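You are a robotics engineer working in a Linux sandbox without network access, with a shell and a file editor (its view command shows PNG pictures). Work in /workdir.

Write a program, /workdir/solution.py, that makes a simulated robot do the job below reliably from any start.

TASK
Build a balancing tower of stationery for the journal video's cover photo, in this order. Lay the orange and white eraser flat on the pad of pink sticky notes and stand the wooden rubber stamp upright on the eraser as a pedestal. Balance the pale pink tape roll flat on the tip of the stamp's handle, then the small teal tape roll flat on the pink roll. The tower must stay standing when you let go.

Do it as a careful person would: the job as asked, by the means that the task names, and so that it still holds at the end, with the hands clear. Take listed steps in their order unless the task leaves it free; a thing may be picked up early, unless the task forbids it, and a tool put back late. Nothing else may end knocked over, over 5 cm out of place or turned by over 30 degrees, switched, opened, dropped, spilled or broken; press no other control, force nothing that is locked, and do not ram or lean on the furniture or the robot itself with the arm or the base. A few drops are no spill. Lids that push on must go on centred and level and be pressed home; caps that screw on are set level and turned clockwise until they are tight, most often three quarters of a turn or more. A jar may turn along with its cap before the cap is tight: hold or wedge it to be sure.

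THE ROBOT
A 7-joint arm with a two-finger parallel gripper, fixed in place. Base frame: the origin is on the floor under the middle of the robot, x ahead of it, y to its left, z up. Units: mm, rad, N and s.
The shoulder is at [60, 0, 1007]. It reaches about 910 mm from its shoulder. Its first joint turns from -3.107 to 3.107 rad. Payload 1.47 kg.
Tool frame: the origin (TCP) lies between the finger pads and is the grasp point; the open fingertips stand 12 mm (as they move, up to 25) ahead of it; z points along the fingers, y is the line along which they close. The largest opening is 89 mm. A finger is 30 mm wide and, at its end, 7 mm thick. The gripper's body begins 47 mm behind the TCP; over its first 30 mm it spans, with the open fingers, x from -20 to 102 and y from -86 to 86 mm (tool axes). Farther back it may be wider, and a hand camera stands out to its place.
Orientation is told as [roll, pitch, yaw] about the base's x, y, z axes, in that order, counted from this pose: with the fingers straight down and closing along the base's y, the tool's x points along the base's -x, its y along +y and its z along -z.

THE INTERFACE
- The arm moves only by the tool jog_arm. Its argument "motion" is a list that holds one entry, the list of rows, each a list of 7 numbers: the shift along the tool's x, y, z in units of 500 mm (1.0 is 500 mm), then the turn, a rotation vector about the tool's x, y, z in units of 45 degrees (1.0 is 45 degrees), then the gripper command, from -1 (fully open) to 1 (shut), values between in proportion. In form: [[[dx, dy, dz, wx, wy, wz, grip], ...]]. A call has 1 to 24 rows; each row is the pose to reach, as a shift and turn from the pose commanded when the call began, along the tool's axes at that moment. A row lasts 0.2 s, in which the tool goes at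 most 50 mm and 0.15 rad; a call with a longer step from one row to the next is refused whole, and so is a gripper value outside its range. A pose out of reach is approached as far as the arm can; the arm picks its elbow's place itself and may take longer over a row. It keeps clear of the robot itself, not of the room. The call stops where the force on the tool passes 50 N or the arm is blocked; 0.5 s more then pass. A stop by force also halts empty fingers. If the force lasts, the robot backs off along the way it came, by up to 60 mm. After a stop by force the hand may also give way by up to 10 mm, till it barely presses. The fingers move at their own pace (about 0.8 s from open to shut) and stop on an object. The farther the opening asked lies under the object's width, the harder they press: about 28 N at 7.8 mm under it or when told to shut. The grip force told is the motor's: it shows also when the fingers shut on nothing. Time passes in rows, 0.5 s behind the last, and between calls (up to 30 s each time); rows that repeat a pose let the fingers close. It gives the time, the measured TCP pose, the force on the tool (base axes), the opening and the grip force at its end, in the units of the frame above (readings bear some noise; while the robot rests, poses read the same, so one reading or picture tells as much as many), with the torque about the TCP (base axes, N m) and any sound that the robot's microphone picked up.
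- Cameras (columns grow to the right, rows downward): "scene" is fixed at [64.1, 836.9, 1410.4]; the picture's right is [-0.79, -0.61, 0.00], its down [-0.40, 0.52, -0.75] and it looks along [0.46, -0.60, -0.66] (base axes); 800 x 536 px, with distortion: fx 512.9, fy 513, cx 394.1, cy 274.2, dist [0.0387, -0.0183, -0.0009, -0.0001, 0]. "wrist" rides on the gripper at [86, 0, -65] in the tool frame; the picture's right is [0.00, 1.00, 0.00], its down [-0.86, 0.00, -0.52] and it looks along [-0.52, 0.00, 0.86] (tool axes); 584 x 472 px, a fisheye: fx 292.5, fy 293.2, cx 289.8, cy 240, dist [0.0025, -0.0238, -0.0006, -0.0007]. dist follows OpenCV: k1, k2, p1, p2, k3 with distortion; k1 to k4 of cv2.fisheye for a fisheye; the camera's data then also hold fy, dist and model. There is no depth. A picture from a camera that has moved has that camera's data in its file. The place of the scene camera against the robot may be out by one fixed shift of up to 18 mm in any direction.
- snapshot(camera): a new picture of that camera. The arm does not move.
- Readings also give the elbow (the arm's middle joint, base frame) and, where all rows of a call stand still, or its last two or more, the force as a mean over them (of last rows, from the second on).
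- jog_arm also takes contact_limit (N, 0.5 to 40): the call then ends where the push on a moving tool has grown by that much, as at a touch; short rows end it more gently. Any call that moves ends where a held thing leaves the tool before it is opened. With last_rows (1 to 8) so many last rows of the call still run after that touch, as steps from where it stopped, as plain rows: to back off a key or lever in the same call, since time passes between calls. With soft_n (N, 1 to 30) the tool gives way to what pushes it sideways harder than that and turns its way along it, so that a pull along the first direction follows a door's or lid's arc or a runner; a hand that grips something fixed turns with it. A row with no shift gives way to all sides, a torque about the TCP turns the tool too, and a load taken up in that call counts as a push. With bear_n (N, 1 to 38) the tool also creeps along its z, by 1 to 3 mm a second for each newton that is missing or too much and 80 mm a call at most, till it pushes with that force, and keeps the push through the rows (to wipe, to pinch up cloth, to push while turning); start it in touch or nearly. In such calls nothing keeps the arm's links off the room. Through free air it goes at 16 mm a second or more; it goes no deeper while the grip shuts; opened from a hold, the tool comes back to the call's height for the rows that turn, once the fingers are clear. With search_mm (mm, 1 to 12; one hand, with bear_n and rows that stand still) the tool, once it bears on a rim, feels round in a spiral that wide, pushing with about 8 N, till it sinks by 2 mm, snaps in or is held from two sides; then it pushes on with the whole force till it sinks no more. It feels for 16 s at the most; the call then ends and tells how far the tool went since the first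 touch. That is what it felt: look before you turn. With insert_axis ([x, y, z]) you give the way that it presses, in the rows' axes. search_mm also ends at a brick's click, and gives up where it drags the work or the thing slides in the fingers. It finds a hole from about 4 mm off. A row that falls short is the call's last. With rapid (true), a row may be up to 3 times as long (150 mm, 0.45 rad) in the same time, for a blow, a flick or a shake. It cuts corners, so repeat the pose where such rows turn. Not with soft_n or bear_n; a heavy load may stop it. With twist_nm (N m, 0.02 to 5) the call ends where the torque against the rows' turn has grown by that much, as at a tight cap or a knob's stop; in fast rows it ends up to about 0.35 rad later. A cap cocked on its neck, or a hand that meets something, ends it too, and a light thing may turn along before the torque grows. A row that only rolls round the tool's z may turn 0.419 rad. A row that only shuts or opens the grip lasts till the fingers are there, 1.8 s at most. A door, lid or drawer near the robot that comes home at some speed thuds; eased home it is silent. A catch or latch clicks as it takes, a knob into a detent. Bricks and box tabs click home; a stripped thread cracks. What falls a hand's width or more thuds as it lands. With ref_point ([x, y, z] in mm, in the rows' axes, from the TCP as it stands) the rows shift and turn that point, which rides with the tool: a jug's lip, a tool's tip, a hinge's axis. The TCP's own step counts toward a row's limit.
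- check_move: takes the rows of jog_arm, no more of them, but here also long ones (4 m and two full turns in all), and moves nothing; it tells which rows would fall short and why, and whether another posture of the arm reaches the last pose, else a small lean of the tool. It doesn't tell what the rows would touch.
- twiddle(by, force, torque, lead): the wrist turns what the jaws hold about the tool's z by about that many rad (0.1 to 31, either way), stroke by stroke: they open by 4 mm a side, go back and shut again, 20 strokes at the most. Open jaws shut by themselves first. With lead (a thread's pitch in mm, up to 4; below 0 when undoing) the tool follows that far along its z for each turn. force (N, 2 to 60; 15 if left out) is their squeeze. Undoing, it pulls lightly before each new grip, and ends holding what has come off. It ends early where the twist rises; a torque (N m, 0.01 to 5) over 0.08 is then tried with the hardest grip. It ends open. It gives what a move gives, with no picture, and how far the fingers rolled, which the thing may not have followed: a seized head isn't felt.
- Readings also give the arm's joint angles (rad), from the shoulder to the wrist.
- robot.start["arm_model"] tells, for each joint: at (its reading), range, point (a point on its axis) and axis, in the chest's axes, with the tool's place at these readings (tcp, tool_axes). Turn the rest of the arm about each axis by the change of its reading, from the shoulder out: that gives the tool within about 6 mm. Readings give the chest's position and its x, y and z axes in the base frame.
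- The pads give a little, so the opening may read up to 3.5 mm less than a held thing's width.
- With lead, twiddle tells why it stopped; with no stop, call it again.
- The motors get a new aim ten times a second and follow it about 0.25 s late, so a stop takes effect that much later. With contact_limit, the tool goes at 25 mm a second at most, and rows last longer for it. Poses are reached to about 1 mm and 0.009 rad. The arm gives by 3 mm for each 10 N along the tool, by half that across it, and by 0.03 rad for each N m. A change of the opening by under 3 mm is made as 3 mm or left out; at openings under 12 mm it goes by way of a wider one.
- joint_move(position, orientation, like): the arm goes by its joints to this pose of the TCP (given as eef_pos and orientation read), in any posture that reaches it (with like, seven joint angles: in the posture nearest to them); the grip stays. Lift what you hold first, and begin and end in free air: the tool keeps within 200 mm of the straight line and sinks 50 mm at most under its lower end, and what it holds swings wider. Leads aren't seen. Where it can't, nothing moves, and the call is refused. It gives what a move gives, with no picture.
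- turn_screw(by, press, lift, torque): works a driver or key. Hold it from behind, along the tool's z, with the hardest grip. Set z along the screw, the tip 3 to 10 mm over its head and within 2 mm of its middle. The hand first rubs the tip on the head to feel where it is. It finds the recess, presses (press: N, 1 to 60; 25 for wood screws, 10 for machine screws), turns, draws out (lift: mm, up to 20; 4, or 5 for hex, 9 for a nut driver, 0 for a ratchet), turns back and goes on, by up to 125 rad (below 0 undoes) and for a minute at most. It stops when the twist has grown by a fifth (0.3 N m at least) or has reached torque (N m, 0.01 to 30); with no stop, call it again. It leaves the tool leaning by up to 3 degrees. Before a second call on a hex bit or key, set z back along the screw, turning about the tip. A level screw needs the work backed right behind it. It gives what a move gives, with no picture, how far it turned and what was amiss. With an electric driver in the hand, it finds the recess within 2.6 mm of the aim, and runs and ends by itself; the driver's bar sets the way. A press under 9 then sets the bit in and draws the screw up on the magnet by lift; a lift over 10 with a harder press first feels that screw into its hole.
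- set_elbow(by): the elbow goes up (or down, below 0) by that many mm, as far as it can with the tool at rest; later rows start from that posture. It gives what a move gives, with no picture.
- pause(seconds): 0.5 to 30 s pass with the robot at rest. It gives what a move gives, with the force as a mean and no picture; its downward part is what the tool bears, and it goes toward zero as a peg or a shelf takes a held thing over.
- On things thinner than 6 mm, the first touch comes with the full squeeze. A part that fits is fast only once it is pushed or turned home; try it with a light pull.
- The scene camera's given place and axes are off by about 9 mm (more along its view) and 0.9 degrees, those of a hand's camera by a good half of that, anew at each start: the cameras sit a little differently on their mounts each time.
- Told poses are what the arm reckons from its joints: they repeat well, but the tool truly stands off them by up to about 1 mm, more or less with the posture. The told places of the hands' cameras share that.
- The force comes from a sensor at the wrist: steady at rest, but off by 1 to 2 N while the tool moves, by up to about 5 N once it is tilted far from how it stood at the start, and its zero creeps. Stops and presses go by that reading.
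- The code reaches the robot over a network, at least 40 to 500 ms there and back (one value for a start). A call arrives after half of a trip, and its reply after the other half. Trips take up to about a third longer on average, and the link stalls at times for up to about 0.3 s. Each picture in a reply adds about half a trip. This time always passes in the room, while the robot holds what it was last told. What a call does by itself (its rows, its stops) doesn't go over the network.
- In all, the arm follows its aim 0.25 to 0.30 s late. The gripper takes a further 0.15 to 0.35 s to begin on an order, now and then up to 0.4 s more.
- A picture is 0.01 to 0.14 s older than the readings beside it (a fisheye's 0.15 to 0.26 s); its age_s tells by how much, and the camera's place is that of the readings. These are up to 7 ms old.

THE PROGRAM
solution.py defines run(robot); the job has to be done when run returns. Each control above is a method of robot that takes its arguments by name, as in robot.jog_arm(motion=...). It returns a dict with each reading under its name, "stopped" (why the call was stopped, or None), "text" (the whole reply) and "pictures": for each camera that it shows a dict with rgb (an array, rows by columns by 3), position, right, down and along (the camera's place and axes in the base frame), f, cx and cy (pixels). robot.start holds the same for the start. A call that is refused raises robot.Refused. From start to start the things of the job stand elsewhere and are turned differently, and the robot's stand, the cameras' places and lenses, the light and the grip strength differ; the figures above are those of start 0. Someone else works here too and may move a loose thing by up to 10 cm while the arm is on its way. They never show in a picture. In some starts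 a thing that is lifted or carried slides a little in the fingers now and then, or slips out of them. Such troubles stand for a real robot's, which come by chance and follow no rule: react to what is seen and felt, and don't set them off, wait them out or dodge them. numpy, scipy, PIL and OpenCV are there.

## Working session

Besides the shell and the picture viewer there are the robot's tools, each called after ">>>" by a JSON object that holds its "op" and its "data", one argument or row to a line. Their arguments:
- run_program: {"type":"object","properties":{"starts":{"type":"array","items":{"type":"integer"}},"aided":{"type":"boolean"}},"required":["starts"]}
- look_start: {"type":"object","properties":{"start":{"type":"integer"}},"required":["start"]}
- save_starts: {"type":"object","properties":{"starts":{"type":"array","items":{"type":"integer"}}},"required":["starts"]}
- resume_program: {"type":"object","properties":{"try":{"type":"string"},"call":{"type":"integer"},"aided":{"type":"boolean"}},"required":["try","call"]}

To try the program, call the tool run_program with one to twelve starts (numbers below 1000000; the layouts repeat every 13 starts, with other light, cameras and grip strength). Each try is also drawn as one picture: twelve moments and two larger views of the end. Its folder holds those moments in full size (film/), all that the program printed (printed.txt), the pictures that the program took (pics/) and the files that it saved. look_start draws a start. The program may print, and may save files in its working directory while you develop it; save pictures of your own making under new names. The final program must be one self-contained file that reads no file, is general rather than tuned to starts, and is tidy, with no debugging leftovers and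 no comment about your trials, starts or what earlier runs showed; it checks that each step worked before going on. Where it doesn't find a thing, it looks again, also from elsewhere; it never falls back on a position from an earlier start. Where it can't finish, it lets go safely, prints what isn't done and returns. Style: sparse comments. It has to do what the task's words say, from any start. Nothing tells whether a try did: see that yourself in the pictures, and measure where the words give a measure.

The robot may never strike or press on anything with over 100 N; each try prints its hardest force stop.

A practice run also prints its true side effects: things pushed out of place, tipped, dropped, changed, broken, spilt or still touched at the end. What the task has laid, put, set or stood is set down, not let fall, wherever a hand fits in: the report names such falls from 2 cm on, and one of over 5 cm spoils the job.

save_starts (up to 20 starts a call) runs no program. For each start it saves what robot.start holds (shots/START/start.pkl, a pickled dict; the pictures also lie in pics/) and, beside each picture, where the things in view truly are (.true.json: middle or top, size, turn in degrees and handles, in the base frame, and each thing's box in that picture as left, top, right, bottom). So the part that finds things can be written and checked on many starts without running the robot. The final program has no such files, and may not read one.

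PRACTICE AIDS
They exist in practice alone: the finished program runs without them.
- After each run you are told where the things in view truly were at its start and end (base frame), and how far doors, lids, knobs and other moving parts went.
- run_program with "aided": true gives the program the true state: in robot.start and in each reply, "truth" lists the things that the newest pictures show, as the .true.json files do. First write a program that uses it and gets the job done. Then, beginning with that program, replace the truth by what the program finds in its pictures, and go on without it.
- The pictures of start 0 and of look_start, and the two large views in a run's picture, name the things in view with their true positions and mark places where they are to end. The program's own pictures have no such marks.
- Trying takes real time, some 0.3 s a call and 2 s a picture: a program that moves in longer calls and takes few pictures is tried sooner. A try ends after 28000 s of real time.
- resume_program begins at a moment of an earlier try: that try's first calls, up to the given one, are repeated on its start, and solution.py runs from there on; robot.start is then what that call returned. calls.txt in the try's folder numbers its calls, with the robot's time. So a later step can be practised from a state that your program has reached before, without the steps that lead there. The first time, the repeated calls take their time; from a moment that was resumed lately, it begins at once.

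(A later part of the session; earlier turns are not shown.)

>>> {"op": "run_program", "data": {
  "starts": [200,201,202,203,204,205,206,207,208,209,210,211]
}}

```text
start 200: the program ran to its end; ended at 290 s after 147 calls; force stops 0; side effects: none; picture: runs/021_start200/film.png
truly, at the start (base frame, mm): eraser middle [537.0, 306.0, 756.0], turned -49.0 degrees; sticky notes middle [582.0, 444.0, 755.0], turned 131.0 degrees; rubber stamp middle [437.0, 467.0, 789.0], turned -125.0 degrees; washi tape roll middle [575.0, 240.0, 757.0], turned 7.0 degrees; washi tape roll middle [350.0, 472.0, 757.0], turned -117.0 degrees
truly, at the end (base frame, mm): eraser middle [583.0, 445.0, 766.0], turned 41.0 degrees; sticky notes middle [582.0, 444.0, 755.0], turned 131.0 degrees; rubber stamp middle [583.0, 446.0, 811.0], turned -139.0 degrees; washi tape roll middle [583.0, 446.0, 850.0], turned 18.0 degrees; washi tape roll middle [582.0, 446.0, 865.0], turned -133.0 degrees; magenta gel pen cap middle [675.0, 680.0, 885.0], turned 112.0 degrees; purple pen cap middle [681.0, 523.0, 755.0], turned 77.0 degrees; black fineliner cap middle [699.0, 671.0, 879.0], turned 109.0 degrees; blue fineliner cap middle [724.0, 680.0, 879.0], turned 127.0 degrees; pencil middle [749.0, 467.0, 754.0], turned 33.0 degrees; washi tape roll middle [445.0, 574.0, 757.0], turned -45.0 degrees; pink highlighter cap middle [665.0, 714.0, 866.0], turned 122.0 degrees; purple-ink brush pen middle [591.0, 651.0, 761.0], turned 44.0 degrees; magenta gel pen middle [681.0, 687.0, 827.0], turned 112.0 degrees; black fineliner middle [700.0, 680.0, 824.0], turned 109.0 degrees; blue fineliner middle [719.0, 687.0, 824.0], turned 127.0 degrees
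truly, parts that move: october page turns from 0 (shut) to 178 (open) degrees: -0 at the start, -0 to -0 on the way, -0 at the end; blank page turns from 0 (shut) to 178 (open) degrees: -0 at the start, -0 to -0 on the way, -0 at the end; tracker page turns from 0 (shut) to 124 (open) degrees: -0.3 at the start, -0.3 to -0.3 on the way, -0.3 at the end; thermal printer design dial turns from -45 (shut) to 45 (open) degrees: -0 at the start, -0 to -0 on the way, -0 at the end; tracker page fold turns from 0 (shut) to 60 (open) degrees: 0 at the start, 0 to 0 on the way, 0 at the end; tracker page fold turns from 0 (shut) to 60 (open) degrees: -0.6 at the start, -0.6 to -0.6 on the way, -0.6 at the end; sticker pack end flap turns from 0 (shut) to 178 (open) degrees: -0 at the start, -0 to -0 on the way, -0 at the end; sticker sheet fold turns from 0 (shut) to 70 (open) degrees: 0.9 at the start, 0.9 to 0.9 on the way, 0.9 at the end
Beginning the step anew: the teal roll is no longer where it was.
The tower stands.

start 201: the program ran to its end; ended at 252 s after 134 calls; force stops 0; side effects: none; picture: runs/021_start201/film.png
truly, at the start (base frame, mm): eraser middle [576.0, 36.0, 756.0], turned 8.0 degrees; sticky notes middle [428.0, 337.0, 755.0], turned 129.0 degrees; rubber stamp middle [356.0, 264.0, 789.0], turned 22.0 degrees; washi tape roll middle [638.0, 101.0, 757.0], turned -102.0 degrees; washi tape roll middle [239.0, 552.0, 757.0], turned 87.0 degrees; washi tape roll middle [372.0, 434.0, 757.0], turned -45.0 degrees; gold tassel middle [359.0, 564.0, 751.0], turned -25.0 degrees; sticker pack end flap middle [367.0, 602.0, 759.0], turned to -0.0 degrees (shut 0.0, open 178.0); sticker sheet fold middle [371.0, 605.0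, 758.0], turned to 0.9 degrees (shut 0.0, open 70.0); striped planet sticker middle [489.0, 460.0, 766.0], turned -45.0 degrees; cheesecake sticker middle [381.0, 618.0, 759.0], turned -49.0 degrees; macaron sticker middle [412.0, 595.0, 759.0], turned -46.0 degrees; cupcake sticker middle [360.0, 641.0, 759.0], turned -49.0 degrees; sticker book cover middle [406.0, 611.0, 757.0], turned to -0.0 degrees (shut 0.0, open 175.0); sticker sheet fold middle [395.0, 626.0, 758.0], turned to 1.7 degrees (shut 0.0, open 70.0); sticker book middle [406.0, 611.0, 753.0], turned -49.0 degrees
truly, at the end (base frame, mm): eraser middle [428.0, 336.0, 766.0], turned 39.0 degrees; sticky notes middle [428.0, 337.0, 755.0], turned 129.0 degrees; rubber stamp middle [429.0, 336.0, 811.0], turned 38.0 degrees; washi tape roll middle [429.0, 336.0, 850.0], turned -75.0 degrees; washi tape roll middle [429.0, 336.0, 865.0], turned 58.0 degrees; washi tape roll middle [372.0, 434.0, 757.0], turned -45.0 degrees; striped planet sticker middle [489.0, 460.0, 766.0], turned -45.0 degrees; coral sunburst sticker middle [470.0, 477.0, 766.0], turned -45.0 degrees; slim teal star sticker middle [493.0, 483.0, 766.0], turned -45.0 degrees; tracker page fold middle [558.0, 511.0, 764.0], turned to 0.0 degrees (shut 0.0, open 60.0); tracker page middle [566.0, 503.0, 761.0], turned to -0.3 degrees (shut 0.0, open 124.0); tracker page fold middle [540.0, 528.0, 766.0], turned to -0.6 degrees (shut 0.0, open 60.0); october page middle [619.0, 449.0, 757.0], turned to -0.0 degrees (shut 0.0, open 178.0); blank page middle [619.0, 449.0, 756.0], turned to -0.0 degrees (shut 0.0, open 178.0); bullet journal middle [619.0, 449.0, 753.0], turned -45.0 degrees; tracker page fold middle [512.0, 557.0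, 763.0], turned to 0.8 degrees (shut 0.0, open 60.0)
truly, parts that move: sticker pack end flap turns from 0 (shut) to 178 (open) degrees: -0 at the start, -0 to -0 on the way, -0 at the end; sticker sheet fold turns from 0 (shut) to 70 (open) degrees: 0.9 at the start, 0.9 to 0.9 on the way, 0.9 at the end; sticker book cover turns from 0 (shut) to 175 (open) degrees: -0 at the start, -0 to -0 on the way, -0 at the end; sticker sheet fold turns from 0 (shut) to 70 (open) degrees: 1.7 at the start, 1.7 to 1.7 on the way, 1.7 at the end; tracker page fold turns from 0 (shut) to 60 (open) degrees: -0.6 at the start, -0.6 to -0.6 on the way, -0.6 at the end; tracker page fold turns from 0 (shut) to 60 (open) degrees: 0 at the start, 0 to 0 on the way, 0 at the end; tracker page turns from 0 (shut) to 124 (open) degrees: -0.3 at the start, -0.3 to -0.3 on the way, -0.3 at the end; tracker page fold turns from 0 (shut) to 60 (open) degrees: 0.8 at the start, 0.8 to 0.8 on the way, 0.8 at the end
The tower stands.

start 202: the program ran to its end; ended at 293 s after 137 calls; force stops 0; side effects: none; picture: runs/021_start202/film.png
truly, at the start (base frame, mm): eraser middle [527.0, 14.0, 756.0], turned -149.0 degrees; sticky notes middle [441.0, 316.0, 755.0], turned 62.0 degrees; rubber stamp middle [622.0, 52.0, 789.0], turned -113.0 degrees; washi tape roll middle [705.0, 52.0, 757.0], turned -127.0 degrees; washi tape roll middle [98.0, 405.0, 757.0], turned 51.0 degrees
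truly, at the end (base frame, mm): eraser middle [441.0, 316.0, 766.0], turned -27.0 degrees; sticky notes middle [441.0, 316.0, 755.0], turned 62.0 degrees; rubber stamp middle [441.0, 315.0, 811.0], turned 152.0 degrees; washi tape roll middle [441.0, 315.0, 850.0], turned -93.0 degrees; washi tape roll middle [441.0, 315.0, 865.0], turned 15.0 degrees; magenta gel pen cap middle [534.0, 539.0, 885.0], turned 112.0 degrees; black fineliner cap middle [558.0, 529.0, 879.0], turned 109.0 degrees; purple pen cap middle [539.0, 381.0, 755.0], turned 77.0 degrees; washi tape roll middle [340.0, 395.0, 757.0], turned -45.0 degrees; blue fineliner cap middle [583.0, 538.0, 879.0], turned 127.0 degrees; pencil middle [608.0, 326.0, 754.0], turned 33.0 degrees; pink highlighter cap middle [523.0, 573.0, 866.0], turned 122.0 degrees; purple-ink brush pen middle [450.0, 509.0, 761.0], turned 44.0 degrees; magenta gel pen middle [540.0, 546.0, 827.0], turned 112.0 degrees; black fineliner middle [558.0, 538.0, 824.0], turned 109.0 degrees; lilac highlighter cap middle [593.0, 572.0, 866.0], turned 123.0 degrees
truly, parts that move: thermal printer design dial turns from -45 (shut) to 45 (open) degrees: -0 at the start, -0 to -0 on the way, -0 at the end; thermal printer power switch slides from 0 (shut) to 10 (open) mm: 0 at the start, 0 to 0 on the way, 0 at the end; print key slides from 0 (shut) to 2 (open) mm: -0 at the start, -0 to -0 on the way, -0 at the end; thermal printer lid turns from 0 (shut) to 105 (open) degrees: -0 at the start, -0 to -0 on the way, -0 at the end; october page turns from 0 (shut) to 178 (open) degrees: -0 at the start, -0 to -0 on the way, -0 at the end; blank page turns from 0 (shut) to 178 (open) degrees: -0 at the start, -0 to -0 on the way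, -0 at the end; sticker pack end flap turns from 0 (shut) to 178 (open) degrees: -0 at the start, -0 to -0 on the way, -0 at the end; sticker sheet fold turns from 0 (shut) to 70 (open) degrees: 0.9 at the start, 0.9 to 0.9 on the way, 0.9 at the end
The tower stands.

start 203: the program ran to its end; ended at 272 s after 148 calls; force stops 0; side effects: none; picture: runs/021_start203/film.png
truly, at the start (base frame, mm): eraser middle [404.0, 419.0, 756.0], turned -43.0 degrees; sticky notes middle [194.0, 569.0, 755.0], turned 47.0 degrees; rubber stamp middle [613.0, 381.0, 789.0], turned 84.0 degrees; washi tape roll middle [517.0, 274.0, 757.0], turned 1.0 degrees; washi tape roll middle [95.0, 684.0, 757.0], turned 111.0 degrees; washi tape roll middle [296.0, 722.0, 757.0], turned -45.0 degrees
truly, at the end (base frame, mm): eraser middle [194.0, 570.0, 766.0], turned -43.0 degrees; sticky notes middle [194.0, 569.0, 755.0], turned 47.0 degrees; rubber stamp middle [195.0, 571.0, 811.0], turned 137.0 degrees; washi tape roll middle [195.0, 571.0, 850.0], turned 46.0 degrees; washi tape roll middle [195.0, 572.0, 865.0], turned 109.0 degrees; washi tape roll middle [296.0, 722.0, 757.0], turned -45.0 degrees; coral sunburst sticker middle [399.0, 760.0, 766.0], turned -45.0 degrees; striped planet sticker middle [418.0, 742.0, 766.0], turned -45.0 degrees; gold tassel middle [288.0, 847.0, 751.0], turned -25.0 degrees; cherry sticker middle [304.0, 878.0, 758.0], turned -49.0 degrees; sticker pack end flap middle [296.0, 884.0, 759.0], turned to -0.0 degrees (shut 0.0, open 178.0); sticker sheet fold middle [301.0, 888.0, 758.0], turned to 0.9 degrees (shut 0.0, open 70.0); macaron sticker middle [341.0, 878.0, 759.0], turned -46.0 degrees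; cheesecake sticker middle [310.0, 901.0, 759.0], turned -49.0 degrees; sticker book cover middle [335.0, 894.0, 757.0], turned to -0.0 degrees (shut 0.0, open 175.0); sticker book middle [335.0, 894.0, 753.0], turned -49.0 degrees
truly, parts that move: october page turns from 0 (shut) to 178 (open) degrees: -0 at the start, -0 to -0 on the way, -0 at the end; tracker page turns from 0 (shut) to 124 (open) degrees: -0.3 at the start, -0.3 to -0.3 on the way, -0.3 at the end; blank page turns from 0 (shut) to 178 (open) degrees: -0 at the start, -0 to -0 on the way, -0 at the end; thermal printer design dial turns from -45 (shut) to 45 (open) degrees: -0 at the start, -0 to -0 on the way, -0 at the end; print key slides from 0 (shut) to 2 (open) mm: -0 at the start, -0 to -0 on the way, -0 at the end; thermal printer power switch slides from 0 (shut) to 10 (open) mm: 0 at the start, 0 to 0 on the way, 0 at the end; sticker pack end flap turns from 0 (shut) to 178 (open) degrees: -0 at the start, -0 to -0 on the way, -0 at the end; sticker sheet fold turns from 0 (shut) to 70 (open) degrees: 0.9 at the start, 0.9 to 0.9 on the way, 0.9 at the end
Beginning the step anew: the eraser is no longer where it was.
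The tower stands.

start 204: the program ran to its end; ended at 253 s after 133 calls; force stops 0; side effects: none; picture: runs/021_start204/film.png
truly, at the start (base frame, mm): eraser middle [370.0, 388.0, 756.0], turned 78.0 degrees; sticky notes middle [317.0, 605.0, 755.0], turned 53.0 degrees; rubber stamp middle [426.0, 460.0, 789.0], turned -118.0 degrees; washi tape roll middle [614.0, 415.0, 757.0], turned -64.0 degrees; washi tape roll middle [404.0, 646.0, 757.0], turned 29.0 degrees
truly, at the end (base frame, mm): eraser middle [316.0, 605.0, 766.0], turned -127.0 degrees; sticky notes middle [317.0, 605.0, 755.0], turned 53.0 degrees; rubber stamp middle [316.0, 605.0, 811.0], turned -127.0 degrees; washi tape roll middle [316.0, 606.0, 850.0], turned -34.0 degrees; washi tape roll middle [316.0, 606.0, 865.0], turned -3.0 degrees; washi tape roll middle [256.0, 762.0, 757.0], turned -45.0 degrees; striped planet sticker middle [383.0, 778.0, 766.0], turned -45.0 degrees; coral sunburst sticker middle [364.0, 795.0, 766.0], turned -45.0 degrees; slim teal star sticker middle [387.0, 801.0, 766.0], turned -45.0 degrees; tracker page fold middle [451.0, 829.0, 764.0], turned to 0.0 degrees (shut 0.0, open 60.0); october page middle [513.0, 767.0, 757.0], turned to -0.0 degrees (shut 0.0, open 178.0); purple-ink brush pen middle [556.0, 686.0, 761.0], turned 44.0 degrees; tracker page middle [460.0, 821.0, 761.0], turned to -0.3 degrees (shut 0.0, open 124.0); bullet journal middle [512.0, 767.0, 753.0], turned -45.0 degrees; tracker page fold middle [434.0, 847.0, 766.0], turned to -0.6 degrees (shut 0.0, open 60.0); tracker page fold middle [406.0, 875.0, 763.0], turned to 0.8 degrees (shut 0.0, open 60.0)
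truly, parts that move: october page turns from 0 (shut) to 178 (open) degrees: -0 at the start, -0 to -0 on the way, -0 at the end; thermal printer design dial turns from -45 (shut) to 45 (open) degrees: -0 at the start, -0 to -0 on the way, -0 at the end; print key slides from 0 (shut) to 2 (open) mm: -0 at the start, -0 to -0 on the way, -0 at the end; thermal printer power switch slides from 0 (shut) to 10 (open) mm: 0 at the start, 0 to 0 on the way, 0 at the end; blank page turns from 0 (shut) to 178 (open) degrees: -0 at the start, -0 to -0 on the way, -0 at the end; tracker page fold turns from 0 (shut) to 60 (open) degrees: 0 at the start, 0 to 0 on the way, 0 at the end; tracker page turns from 0 (shut) to 124 (open) degrees: -0.3 at the start, -0.3 to -0.3 on the way, -0.3 at the end; tracker page fold turns from 0 (shut) to 60 (open) degrees: -0.6 at the start, -0.6 to -0.6 on the way, -0.6 at the end
The tower stands.

start 205: the program ran to its end; ended at 240 s after 132 calls; force stops 0; side effects: none; picture: runs/021_start205/film.png
truly, at the start (base frame, mm): eraser middle [546.0, 277.0, 756.0], turned 22.0 degrees; sticky notes middle [319.0, 453.0, 755.0], turned -55.0 degrees; rubber stamp middle [670.0, 285.0, 789.0], turned 162.0 degrees; washi tape roll middle [787.0, 90.0, 757.0], turned 98.0 degrees; washi tape roll middle [284.0, 591.0, 757.0], turned -159.0 degrees
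truly, at the end (base frame, mm): eraser middle [318.0, 453.0, 766.0], turned 35.0 degrees; sticky notes middle [319.0, 453.0, 755.0], turned -55.0 degrees; rubber stamp middle [319.0, 453.0, 811.0], turned -145.0 degrees; washi tape roll middle [319.0, 453.0, 850.0], turned 147.0 degrees; washi tape roll middle [320.0, 453.0, 865.0], turned -166.0 degrees; washi tape roll middle [478.0, 540.0, 757.0], turned -45.0 degrees; striped planet sticker middle [418.0, 742.0, 766.0], turned -45.0 degrees; coral sunburst sticker middle [399.0, 760.0, 766.0], turned -45.0 degrees; slim teal star sticker middle [422.0, 765.0, 766.0], turned -45.0 degrees; purple-ink brush pen middle [591.0, 651.0, 761.0], turned 44.0 degrees; magenta gel pen cap middle [675.0, 680.0, 885.0], turned 112.0 degrees; october page middle [548.0, 732.0, 757.0], turned to -0.0 degrees (shut 0.0, open 178.0); blank page middle [548.0, 732.0, 756.0], turned to -0.0 degrees (shut 0.0, open 178.0); bullet journal middle [548.0, 732.0, 753.0], turned -45.0 degrees; purple pen cap middle [681.0, 523.0, 755.0], turned 77.0 degrees
truly, parts that move: thermal printer design dial turns from -45 (shut) to 45 (open) degrees: -0 at the start, -0 to -0 on the way, -0 at the end; print key slides from 0 (shut) to 2 (open) mm: -0 at the start, -0 to -0 on the way, -0 at the end; thermal printer power switch slides from 0 (shut) to 10 (open) mm: 0 at the start, 0 to 0 on the way, 0 at the end; october page turns from 0 (shut) to 178 (open) degrees: -0 at the start, -0 to -0 on the way, -0 at the end; blank page turns from 0 (shut) to 178 (open) degrees: -0 at the start, -0 to -0 on the way, -0 at the end; tracker page turns from 0 (shut) to 124 (open) degrees: -0.3 at the start, -0.3 to -0.3 on the way, -0.3 at the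 end; tracker page fold turns from 0 (shut) to 60 (open) degrees: 0 at the start, 0 to 0 on the way, 0 at the end; tracker page fold turns from 0 (shut) to 60 (open) degrees: -0.6 at the start, -0.6 to -0.6 on the way, -0.6 at the end
The tower stands.

start 206: the program ran to its end; ended at 320 s after 158 calls; force stops 0; side effects: none; picture: runs/021_start206/film.png
truly, at the start (base frame, mm): eraser middle [365.0, 238.0, 756.0], turned 124.0 degrees; sticky notes middle [346.0, 439.0, 755.0], turned -52.0 degrees; rubber stamp middle [520.0, 92.0, 789.0], turned 34.0 degrees; washi tape roll middle [645.0, 178.0, 757.0], turned 130.0 degrees; washi tape roll middle [143.0, 648.0, 757.0], turned -140.0 degrees; purple pen cap middle [681.0, 311.0, 755.0], turned 77.0 degrees; pencil middle [749.0, 255.0, 754.0], turned 33.0 degrees; purple-ink brush pen middle [591.0, 439.0, 761.0], turned 44.0 degrees; magenta gel pen cap middle [675.0, 468.0, 885.0], turned 112.0 degrees; black fineliner cap middle [699.0, 459.0, 879.0], turned 109.0 degrees
truly, at the end (base frame, mm): eraser middle [345.0, 439.0, 766.0], turned 129.0 degrees; sticky notes middle [346.0, 439.0, 755.0], turned -52.0 degrees; rubber stamp middle [344.0, 440.0, 811.0], turned 128.0 degrees; washi tape roll middle [344.0, 440.0, 850.0], turned 170.0 degrees; washi tape roll middle [345.0, 439.0, 865.0], turned -161.0 degrees; washi tape roll middle [297.0, 509.0, 757.0], turned -45.0 degrees; striped planet sticker middle [419.0, 530.0, 766.0], turned -45.0 degrees; coral sunburst sticker middle [399.0, 547.0, 766.0], turned -45.0 degrees; slim teal star sticker middle [422.0, 553.0, 766.0], turned -45.0 degrees; tracker page fold middle [487.0, 582.0, 764.0], turned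 to 0.0 degrees (shut 0.0, open 60.0); tracker page fold middle [469.0, 599.0, 766.0], turned to -0.6 degrees (shut 0.0, open 60.0); tracker page middle [495.0, 573.0, 761.0], turned to -0.3 degrees (shut 0.0, open 124.0); tracker page fold middle [441.0, 627.0, 763.0], turned to 0.8 degrees (shut 0.0, open 60.0); gold tassel middle [288.0, 635.0, 751.0], turned -25.0 degrees; journal cover middle [447.0, 621.0, 753.0], turned to -0.0 degrees (shut 179.0, open 0.0); october page middle [548.0, 519.0, 757.0], turned to -0.0 degrees (shut 0.0, open 178.0)
truly, parts that move: october page turns from 0 (shut) to 178 (open) degrees: -0 at the start, -0 to -0 on the way, -0 at the end; thermal printer design dial turns from -45 (shut) to 45 (open) degrees: -0 at the start, -0 to -0 on the way, -0 at the end; print key slides from 0 (shut) to 2 (open) mm: -0 at the start, -0 to -0 on the way, -0 at the end; thermal printer power switch slides from 0 (shut) to 10 (open) mm: 0 at the start, 0 to 0 on the way, 0 at the end; blank page turns from 0 (shut) to 178 (open) degrees: -0 at the start, -0 to -0 on the way, -0 at the end; tracker page fold turns from 0 (shut) to 60 (open) degrees: -0.6 at the start, -0.6 to -0.6 on the way, -0.6 at the end; tracker page fold turns from 0 (shut) to 60 (open) degrees: 0 at the start, 0 to 0 on the way, 0 at the end; tracker page fold turns from 0 (shut) to 60 (open) degrees: 0.8 at the start, 0.8 to 0.8 on the way, 0.8 at the end
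Beginning the step anew: the pink roll is no longer where it was.
The tower stands.

start 207: the program ran to its end; ended at 362 s after 206 calls; force stops 0; side effects: none; picture: runs/021_start207/film.png
truly, at the start (base frame, mm): eraser middle [596.0, 244.0, 756.0], turned -177.0 degrees; sticky notes middle [313.0, 612.0, 755.0], turned 6.0 degrees; rubber stamp middle [453.0, 246.0, 789.0], turned -68.0 degrees; washi tape roll middle [511.0, 183.0, 757.0], turned 69.0 degrees; washi tape roll middle [474.0, 489.0, 757.0], turned -61.0 degrees; washi tape roll middle [361.0, 531.0, 757.0], turned -45.0 degrees; purple pen cap middle [645.0, 487.0, 755.0], turned 77.0 degrees; magenta gel pen cap middle [640.0, 645.0, 885.0], turned 112.0 degrees; purple-ink brush pen middle [556.0, 615.0, 761.0], turned 44.0 degrees; striped planet sticker middle [383.0, 707.0, 766.0], turned -45.0 degrees; pink highlighter cap middle [630.0, 679.0, 866.0], turned 122.0 degrees
truly, at the end (base frame, mm): eraser middle [313.0, 613.0, 766.0], turned -84.0 degrees; sticky notes middle [313.0, 612.0, 755.0], turned 6.0 degrees; rubber stamp middle [314.0, 613.0, 811.0], turned -84.0 degrees; washi tape roll middle [315.0, 613.0, 850.0], turned 124.0 degrees; washi tape roll middle [315.0, 613.0, 865.0], turned -56.0 degrees; washi tape roll middle [361.0, 531.0, 757.0], turned -45.0 degrees; striped planet sticker middle [383.0, 707.0, 766.0], turned -45.0 degrees; coral sunburst sticker middle [364.0, 724.0, 766.0], turned -45.0 degrees; slim teal star sticker middle [387.0, 730.0, 766.0], turned -45.0 degrees; tracker page fold middle [452.0, 758.0, 764.0], turned to 0.0 degrees (shut 0.0, open 60.0); tracker page fold middle [434.0, 776.0, 766.0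], turned to -0.6 degrees (shut 0.0, open 60.0); tracker page middle [460.0, 750.0, 761.0], turned to -0.3 degrees (shut 0.0, open 124.0); tracker page fold middle [406.0, 804.0, 763.0], turned to 0.8 degrees (shut 0.0, open 60.0); gold tassel middle [253.0, 812.0, 751.0], turned -25.0 degrees; journal cover middle [412.0, 798.0, 753.0], turned to -0.0 degrees (shut 179.0, open 0.0); october page middle [513.0, 696.0, 757.0], turned to -0.0 degrees (shut 0.0, open 178.0)
truly, parts that move: october page turns from 0 (shut) to 178 (open) degrees: -0 at the start, -0 to -0 on the way, -0 at the end; thermal printer lid turns from 0 (shut) to 105 (open) degrees: -0 at the start, -0 to -0 on the way, -0 at the end; thermal printer design dial turns from -45 (shut) to 45 (open) degrees: -0 at the start, -0 to -0 on the way, -0 at the end; print key slides from 0 (shut) to 2 (open) mm: -0 at the start, -0 to -0 on the way, -0 at the end; thermal printer power switch slides from 0 (shut) to 10 (open) mm: 0 at the start, 0 to 0 on the way, 0 at the end; blank page turns from 0 (shut) to 178 (open) degrees: -0 at the start, -0 to -0 on the way, -0 at the end; tracker page fold turns from 0 (shut) to 60 (open) degrees: 0 at the start, 0 to 0 on the way, 0 at the end; tracker page turns from 0 (shut) to 124 (open) degrees: -0.3 at the start, -0.3 to -0.3 on the way, -0.3 at the end
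Beginning the step anew: the held thing slipped out of the fingers.
Beginning the step anew: the held thing slipped out of the fingers.
Beginning the step anew: the held thing slipped out of the fingers.
Beginning the step anew: the held thing slipped out of the fingers.
The tower stands.

start 208: the program ran to its end; ended at 279 s after 131 calls; force stops 0; side effects: none; picture: runs/021_start208/film.png
truly, at the start (base frame, mm): eraser middle [660.0, 369.0, 756.0], turned -94.0 degrees; sticky notes middle [544.0, 489.0, 755.0], turned 131.0 degrees; rubber stamp middle [749.0, 237.0, 789.0], turned -150.0 degrees; washi tape roll middle [742.0, 38.0, 757.0], turned 79.0 degrees; washi tape roll middle [364.0, 650.0, 757.0], turned 79.0 degrees
truly, at the end (base frame, mm): eraser middle [544.0, 488.0, 766.0], turned -139.0 degrees; sticky notes middle [544.0, 489.0, 755.0], turned 131.0 degrees; rubber stamp middle [546.0, 485.0, 811.0], turned -139.0 degrees; washi tape roll middle [546.0, 485.0, 850.0], turned 125.0 degrees; washi tape roll middle [546.0, 485.0, 865.0], turned 63.0 degrees; magenta gel pen cap middle [675.0, 680.0, 885.0], turned 112.0 degrees; black fineliner cap middle [699.0, 671.0, 879.0], turned 109.0 degrees; washi tape roll middle [445.0, 573.0, 757.0], turned -45.0 degrees; purple pen cap middle [681.0, 523.0, 755.0], turned 77.0 degrees; pink highlighter cap middle [665.0, 714.0, 866.0], turned 122.0 degrees; blue fineliner cap middle [724.0, 680.0, 879.0], turned 127.0 degrees; purple-ink brush pen middle [591.0, 651.0, 761.0], turned 44.0 degrees; magenta gel pen middle [681.0, 687.0, 827.0], turned 112.0 degrees; black fineliner middle [700.0, 680.0, 824.0], turned 109.0 degrees; grey fineliner cap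 middle [676.0, 744.0, 879.0], turned -145.0 degrees; pencil middle [749.0, 467.0, 754.0], turned 33.0 degrees
truly, parts that move: thermal printer design dial turns from -45 (shut) to 45 (open) degrees: -0 at the start, -0 to -0 on the way, -0 at the end; print key slides from 0 (shut) to 2 (open) mm: -0 at the start, -0 to -0 on the way, -0 at the end; thermal printer power switch slides from 0 (shut) to 10 (open) mm: 0 at the start, 0 to 0 on the way, 0 at the end; october page turns from 0 (shut) to 178 (open) degrees: -0 at the start, -0 to -0 on the way, -0 at the end; blank page turns from 0 (shut) to 178 (open) degrees: -0 at the start, -0 to -0 on the way, -0 at the end; tracker page fold turns from 0 (shut) to 60 (open) degrees: 0 at the start, 0 to 0 on the way, 0 at the end; tracker page turns from 0 (shut) to 124 (open) degrees: -0.3 at the start, -0.3 to -0.3 on the way, -0.3 at the end; tracker page fold turns from 0 (shut) to 60 (open) degrees: -0.6 at the start, -0.6 to -0.6 on the way, -0.6 at the end
The tower stands.

start 209: the program ran to its end; ended at 312 s after 133 calls; force stops 0; side effects: none; picture: runs/021_start209/film.png
truly, at the start (base frame, mm): eraser middle [602.0, 240.0, 756.0], turned -77.0 degrees; sticky notes middle [403.0, 398.0, 755.0], turned -65.0 degrees; rubber stamp middle [649.0, 94.0, 789.0], turned -61.0 degrees; washi tape roll middle [759.0, 135.0, 757.0], turned -177.0 degrees; washi tape roll middle [318.0, 477.0, 757.0], turned -128.0 degrees; washi tape roll middle [532.0, 487.0, 757.0], turned -45.0 degrees
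truly, at the end (base frame, mm): eraser middle [402.0, 399.0, 766.0], turned -65.0 degrees; sticky notes middle [403.0, 398.0, 755.0], turned -65.0 degrees; rubber stamp middle [403.0, 399.0, 811.0], turned -65.0 degrees; washi tape roll middle [403.0, 399.0, 850.0], turned -135.0 degrees; washi tape roll middle [403.0, 399.0, 865.0], turned -148.0 degrees; washi tape roll middle [532.0, 487.0, 757.0], turned -45.0 degrees; purple pen cap middle [681.0, 523.0, 755.0], turned 77.0 degrees; purple-ink brush pen middle [591.0, 651.0, 761.0], turned 44.0 degrees; striped planet sticker middle [418.0, 742.0, 766.0], turned -45.0 degrees; pencil middle [749.0, 467.0, 754.0], turned 33.0 degrees; october page middle [548.0, 732.0, 757.0], turned to -0.0 degrees (shut 0.0, open 178.0); blank page middle [548.0, 732.0, 756.0], turned to -0.0 degrees (shut 0.0, open 178.0); bullet journal middle [548.0, 732.0, 753.0], turned -45.0 degrees; magenta gel pen middle [681.0, 687.0, 827.0], turned 112.0 degrees
truly, parts that move: thermal printer design dial turns from -45 (shut) to 45 (open) degrees: -0 at the start, -0 to -0 on the way, -0 at the end; october page turns from 0 (shut) to 178 (open) degrees: -0 at the start, -0 to -0 on the way, -0 at the end; blank page turns from 0 (shut) to 178 (open) degrees: -0 at the start, -0 to -0 on the way, -0 at the end; print key slides from 0 (shut) to 2 (open) mm: -0 at the start, -0 to -0 on the way, -0 at the end; thermal printer power switch slides from 0 (shut) to 10 (open) mm: 0 at the start, 0 to 0 on the way, 0 at the end; tracker page turns from 0 (shut) to 124 (open) degrees: -0.3 at the start, -0.3 to -0.3 on the way, -0.3 at the end; tracker page fold turns from 0 (shut) to 60 (open) degrees: 0 at the start, 0 to 0 on the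 way, 0 at the end; tracker page fold turns from 0 (shut) to 60 (open) degrees: -0.6 at the start, -0.6 to -0.6 on the way, -0.6 at the end
The tower stands.

start 210: the program ran to its end; ended at 266 s after 132 calls; force stops 0; side effects: none; picture: runs/021_start210/film.png
truly, at the start (base frame, mm): eraser middle [611.0, 287.0, 756.0], turned -78.0 degrees; sticky notes middle [441.0, 506.0, 755.0], turned 61.0 degrees; rubber stamp middle [476.0, 339.0, 789.0], turned -54.0 degrees; washi tape roll middle [544.0, 241.0, 757.0], turned -56.0 degrees; washi tape roll middle [263.0, 451.0, 757.0], turned 163.0 degrees
truly, at the end (base frame, mm): eraser middle [442.0, 508.0, 766.0], turned -119.0 degrees; sticky notes middle [441.0, 506.0, 755.0], turned 61.0 degrees; rubber stamp middle [441.0, 509.0, 811.0], turned -118.0 degrees; washi tape roll middle [441.0, 509.0, 850.0], turned -24.0 degrees; washi tape roll middle [442.0, 509.0, 865.0], turned 144.0 degrees; magenta gel pen cap middle [604.0, 680.0, 885.0], turned 112.0 degrees; black fineliner cap middle [629.0, 671.0, 879.0], turned 109.0 degrees; pink highlighter cap middle [594.0, 714.0, 866.0], turned 122.0 degrees; purple-ink brush pen middle [521.0, 651.0, 761.0], turned 44.0 degrees; washi tape roll middle [325.0, 622.0, 757.0], turned -45.0 degrees; blue fineliner cap middle [653.0, 680.0, 879.0], turned 127.0 degrees; purple pen cap middle [610.0, 523.0, 755.0], turned 77.0 degrees; magenta gel pen middle [611.0, 687.0, 827.0], turned 112.0 degrees; grey fineliner cap middle [606.0, 744.0, 879.0], turned -145.0 degrees; black fineliner middle [629.0, 680.0, 824.0], turned 109.0 degrees; pink highlighter middle [603.0, 713.0, 818.0], turned 122.0 degrees
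truly, parts that move: thermal printer design dial turns from -45 (shut) to 45 (open) degrees: -0 at the start, -0 to -0 on the way, -0 at the end; thermal printer power switch slides from 0 (shut) to 10 (open) mm: 0 at the start, 0 to 0 on the way, 0 at the end; print key slides from 0 (shut) to 2 (open) mm: -0 at the start, -0 to -0 on the way, -0 at the end; thermal printer lid turns from 0 (shut) to 105 (open) degrees: -0 at the start, -0 to -0 on the way, -0 at the end; october page turns from 0 (shut) to 178 (open) degrees: -0 at the start, -0 to -0 on the way, -0 at the end; blank page turns from 0 (shut) to 178 (open) degrees: -0 at the start, -0 to -0 on the way, -0 at the end; tracker page turns from 0 (shut) to 124 (open) degrees: -0.3 at the start, -0.3 to -0.3 on the way, -0.3 at the end; journal cover turns from 179 (shut) to 0 (open) degrees: -0 at the start, -0 to -0 on the way, -0 at the end
The tower stands.

start 211: the program ran to its end; ended at 237 s after 133 calls; force stops 0; side effects: none; picture: runs/021_start211/film.png
truly, at the start (base frame, mm): eraser middle [537.0, 420.0, 756.0], turned 1.0 degrees; sticky notes middle [421.0, 489.0, 755.0], turned -154.0 degrees; rubber stamp middle [592.0, 458.0, 789.0], turned -52.0 degrees; washi tape roll middle [769.0, 182.0, 757.0], turned 172.0 degrees; washi tape roll middle [529.0, 509.0, 757.0], turned 67.0 degrees; washi tape roll middle [389.0, 629.0, 757.0], turned -45.0 degrees
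truly, at the end (base frame, mm): eraser middle [421.0, 489.0, 766.0], turned -64.0 degrees; sticky notes middle [421.0, 489.0, 755.0], turned -154.0 degrees; rubber stamp middle [421.0, 489.0, 811.0], turned -64.0 degrees; washi tape roll middle [421.0, 489.0, 850.0], turned -154.0 degrees; washi tape roll middle [422.0, 489.0, 865.0], turned 78.0 degrees; washi tape roll middle [389.0, 629.0, 757.0], turned -45.0 degrees; striped planet sticker middle [454.0, 707.0, 766.0], turned -45.0 degrees; coral sunburst sticker middle [434.0, 724.0, 766.0], turned -45.0 degrees; slim teal star sticker middle [457.0, 730.0, 766.0], turned -45.0 degrees; purple-ink brush pen middle [627.0, 616.0, 761.0], turned 44.0 degrees; magenta gel pen cap middle [710.0, 645.0, 885.0], turned 112.0 degrees; october page middle [584.0, 696.0, 757.0], turned to -0.0 degrees (shut 0.0, open 178.0); pink highlighter cap middle [700.0, 679.0, 866.0], turned 122.0 degrees; bullet journal middle [583.0, 697.0, 753.0], turned -45.0 degrees; black fineliner cap middle [735.0, 635.0, 879.0], turned 109.0 degrees; tracker page middle [530.0, 750.0, 761.0], turned to -0.3 degrees (shut 0.0, open 124.0)
truly, parts that move: october page turns from 0 (shut) to 178 (open) degrees: -0 at the start, -0 to -0 on the way, -0 at the end; tracker page turns from 0 (shut) to 124 (open) degrees: -0.3 at the start, -0.3 to -0.3 on the way, -0.3 at the end; tracker page fold turns from 0 (shut) to 60 (open) degrees: 0 at the start, 0 to 0 on the way, 0 at the end; tracker page fold turns from 0 (shut) to 60 (open) degrees: -0.6 at the start, -0.6 to -0.6 on the way, -0.6 at the end; blank page turns from 0 (shut) to 178 (open) degrees: -0 at the start, -0 to -0 on the way, -0 at the end; thermal printer design dial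 turns from -45 (shut) to 45 (open) degrees: -0 at the start, -0 to -0 on the way, -0 at the end; print key slides from 0 (shut) to 2 (open) mm: -0 at the start, -0 to -0 on the way, -0 at the end; thermal printer power switch slides from 0 (shut) to 10 (open) mm: 0 at the start, 0 to 0 on the way, 0 at the end
The tower stands.
```

```bash
cd /workdir && cmp solution.py good_v4.py && wc -l solution.py && ls runs | tail -15 && ls runs/021_start207 && grep -nE "open\(|truth|pickle|imwrite|np\.load|np\.save" solution.py
```

```text
1412 solution.py
020_start71
020_start72
020_start75
021_start200
021_start201
021_start202
021_start203
021_start204
021_start205
021_start206
021_start207
021_start208
021_start209
021_start210
021_start211
calls.txt
film
film.png
pics
printed.txt
solution.py
```

>>> {"op": "run_program", "data": {
  "starts": [212]
}}

```text
start 212: the program ran to its end; ended at 296 s after 149 calls; force stops 0; side effects: none; picture: runs/022_start212/film.png
truly, at the start (base frame, mm): eraser middle [589.0, 147.0, 756.0], turned 151.0 degrees; sticky notes middle [279.0, 480.0, 755.0], turned -167.0 degrees; rubber stamp middle [623.0, 267.0, 789.0], turned 100.0 degrees; washi tape roll middle [531.0, 469.0, 757.0], turned 38.0 degrees; washi tape roll middle [438.0, 409.0, 757.0], turned 117.0 degrees
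truly, at the end (base frame, mm): eraser middle [278.0, 481.0, 766.0], turned -167.0 degrees; sticky notes middle [279.0, 480.0, 755.0], turned -167.0 degrees; rubber stamp middle [278.0, 480.0, 811.0], turned -168.0 degrees; washi tape roll middle [278.0, 480.0, 850.0], turned 73.0 degrees; washi tape roll middle [279.0, 481.0, 865.0], turned 130.0 degrees; washi tape roll middle [387.0, 632.0, 757.0], turned -45.0 degrees; striped planet sticker middle [454.0, 707.0, 766.0], turned -45.0 degrees; coral sunburst sticker middle [434.0, 724.0, 766.0], turned -45.0 degrees; slim teal star sticker middle [457.0, 730.0, 766.0], turned -45.0 degrees; gold tassel middle [323.0, 812.0, 751.0], turned -25.0 degrees; tracker page fold middle [522.0, 758.0, 764.0], turned to 0.0 degrees (shut 0.0, open 60.0); tracker page fold middle [505.0, 776.0, 766.0], turned to -0.6 degrees (shut 0.0, open 60.0); tracker page middle [530.0, 750.0, 761.0], turned to -0.3 degrees (shut 0.0, open 124.0); sticker pack end flap middle [332.0, 849.0, 759.0], turned to -0.0 degrees (shut 0.0, open 178.0); macaron sticker middle [377.0, 843.0, 759.0], turned -46.0 degrees; october page middle [584.0, 696.0, 757.0], turned to -0.0 degrees (shut 0.0, open 178.0)
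truly, parts that move: october page turns from 0 (shut) to 178 (open) degrees: -0 at the start, -0 to -0 on the way, -0 at the end; tracker page turns from 0 (shut) to 124 (open) degrees: -0.3 at the start, -0.3 to -0.3 on the way, -0.3 at the end; tracker page fold turns from 0 (shut) to 60 (open) degrees: 0 at the start, 0 to 0 on the way, 0 at the end; tracker page fold turns from 0 (shut) to 60 (open) degrees: -0.6 at the start, -0.6 to -0.6 on the way, -0.6 at the end; tracker page fold turns from 0 (shut) to 60 (open) degrees: 0 at the start, 0 to 0 on the way, 0 at the end; thermal printer design dial turns from -45 (shut) to 45 (open) degrees: -0 at the start, -0 to -0 on the way, -0 at the end; print key slides from 0 (shut) to 2 (open) mm: -0 at the start, -0 to -0 on the way, -0 at the end; thermal printer power switch slides from 0 (shut) to 10 (open) mm: 0 at the start, 0 to 0 on the way, 0 at the end
Beginning the step anew: the pink roll is no longer where it was.
The tower stands.
```

View /workdir/runs/022_start212/film.png

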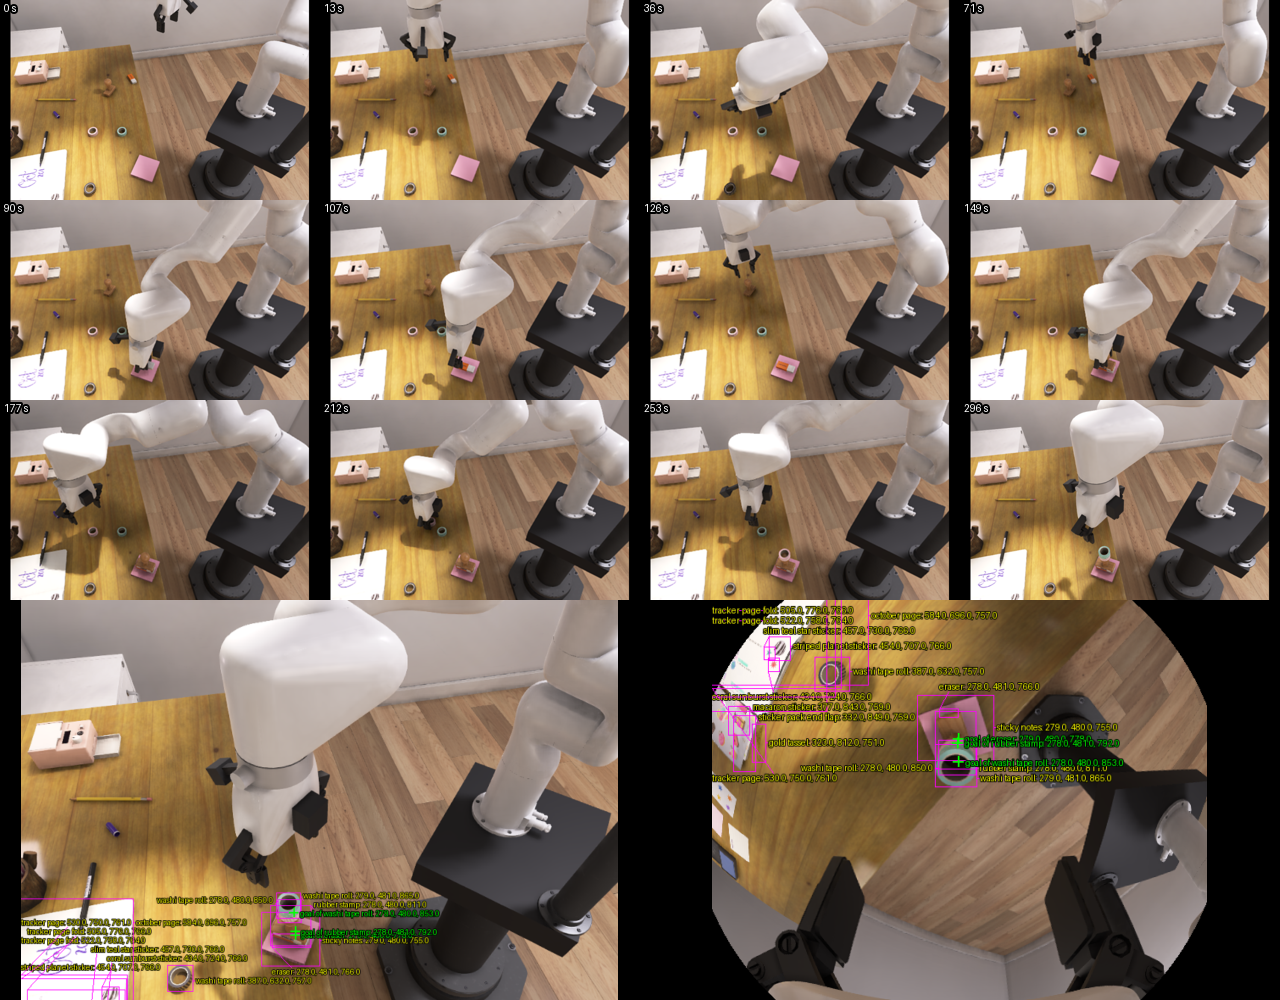

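```bash
cd /workdir && cmp solution.py good_v4.py && cmp solution.py runs/022_start212/solution.py && echo same && for d in runs/021_start* runs/022_start212; do echo "== $d"; cat $d/printed.txt | cut -c1-220; done
```

```text
same
== runs/021_start200
Beginning the step anew: the teal roll is no longer where it was.
The tower stands.
== runs/021_start201
The tower stands.
== runs/021_start202
The tower stands.
== runs/021_start203
Beginning the step anew: the eraser is no longer where it was.
The tower stands.
== runs/021_start204
The tower stands.
== runs/021_start205
The tower stands.
== runs/021_start206
Beginning the step anew: the pink roll is no longer where it was.
The tower stands.
== runs/021_start207
Beginning the step anew: the held thing slipped out of the fingers.
Beginning the step anew: the held thing slipped out of the fingers.
Beginning the step anew: the held thing slipped out of the fingers.
Beginning the step anew: the held thing slipped out of the fingers.
The tower stands.
== runs/021_start208
The tower stands.
== runs/021_start209
The tower stands.
== runs/021_start210
The tower stands.
== runs/021_start211
The tower stands.
== runs/022_start212
Beginning the step anew: the pink roll is no longer where it was.
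The tower stands.
```

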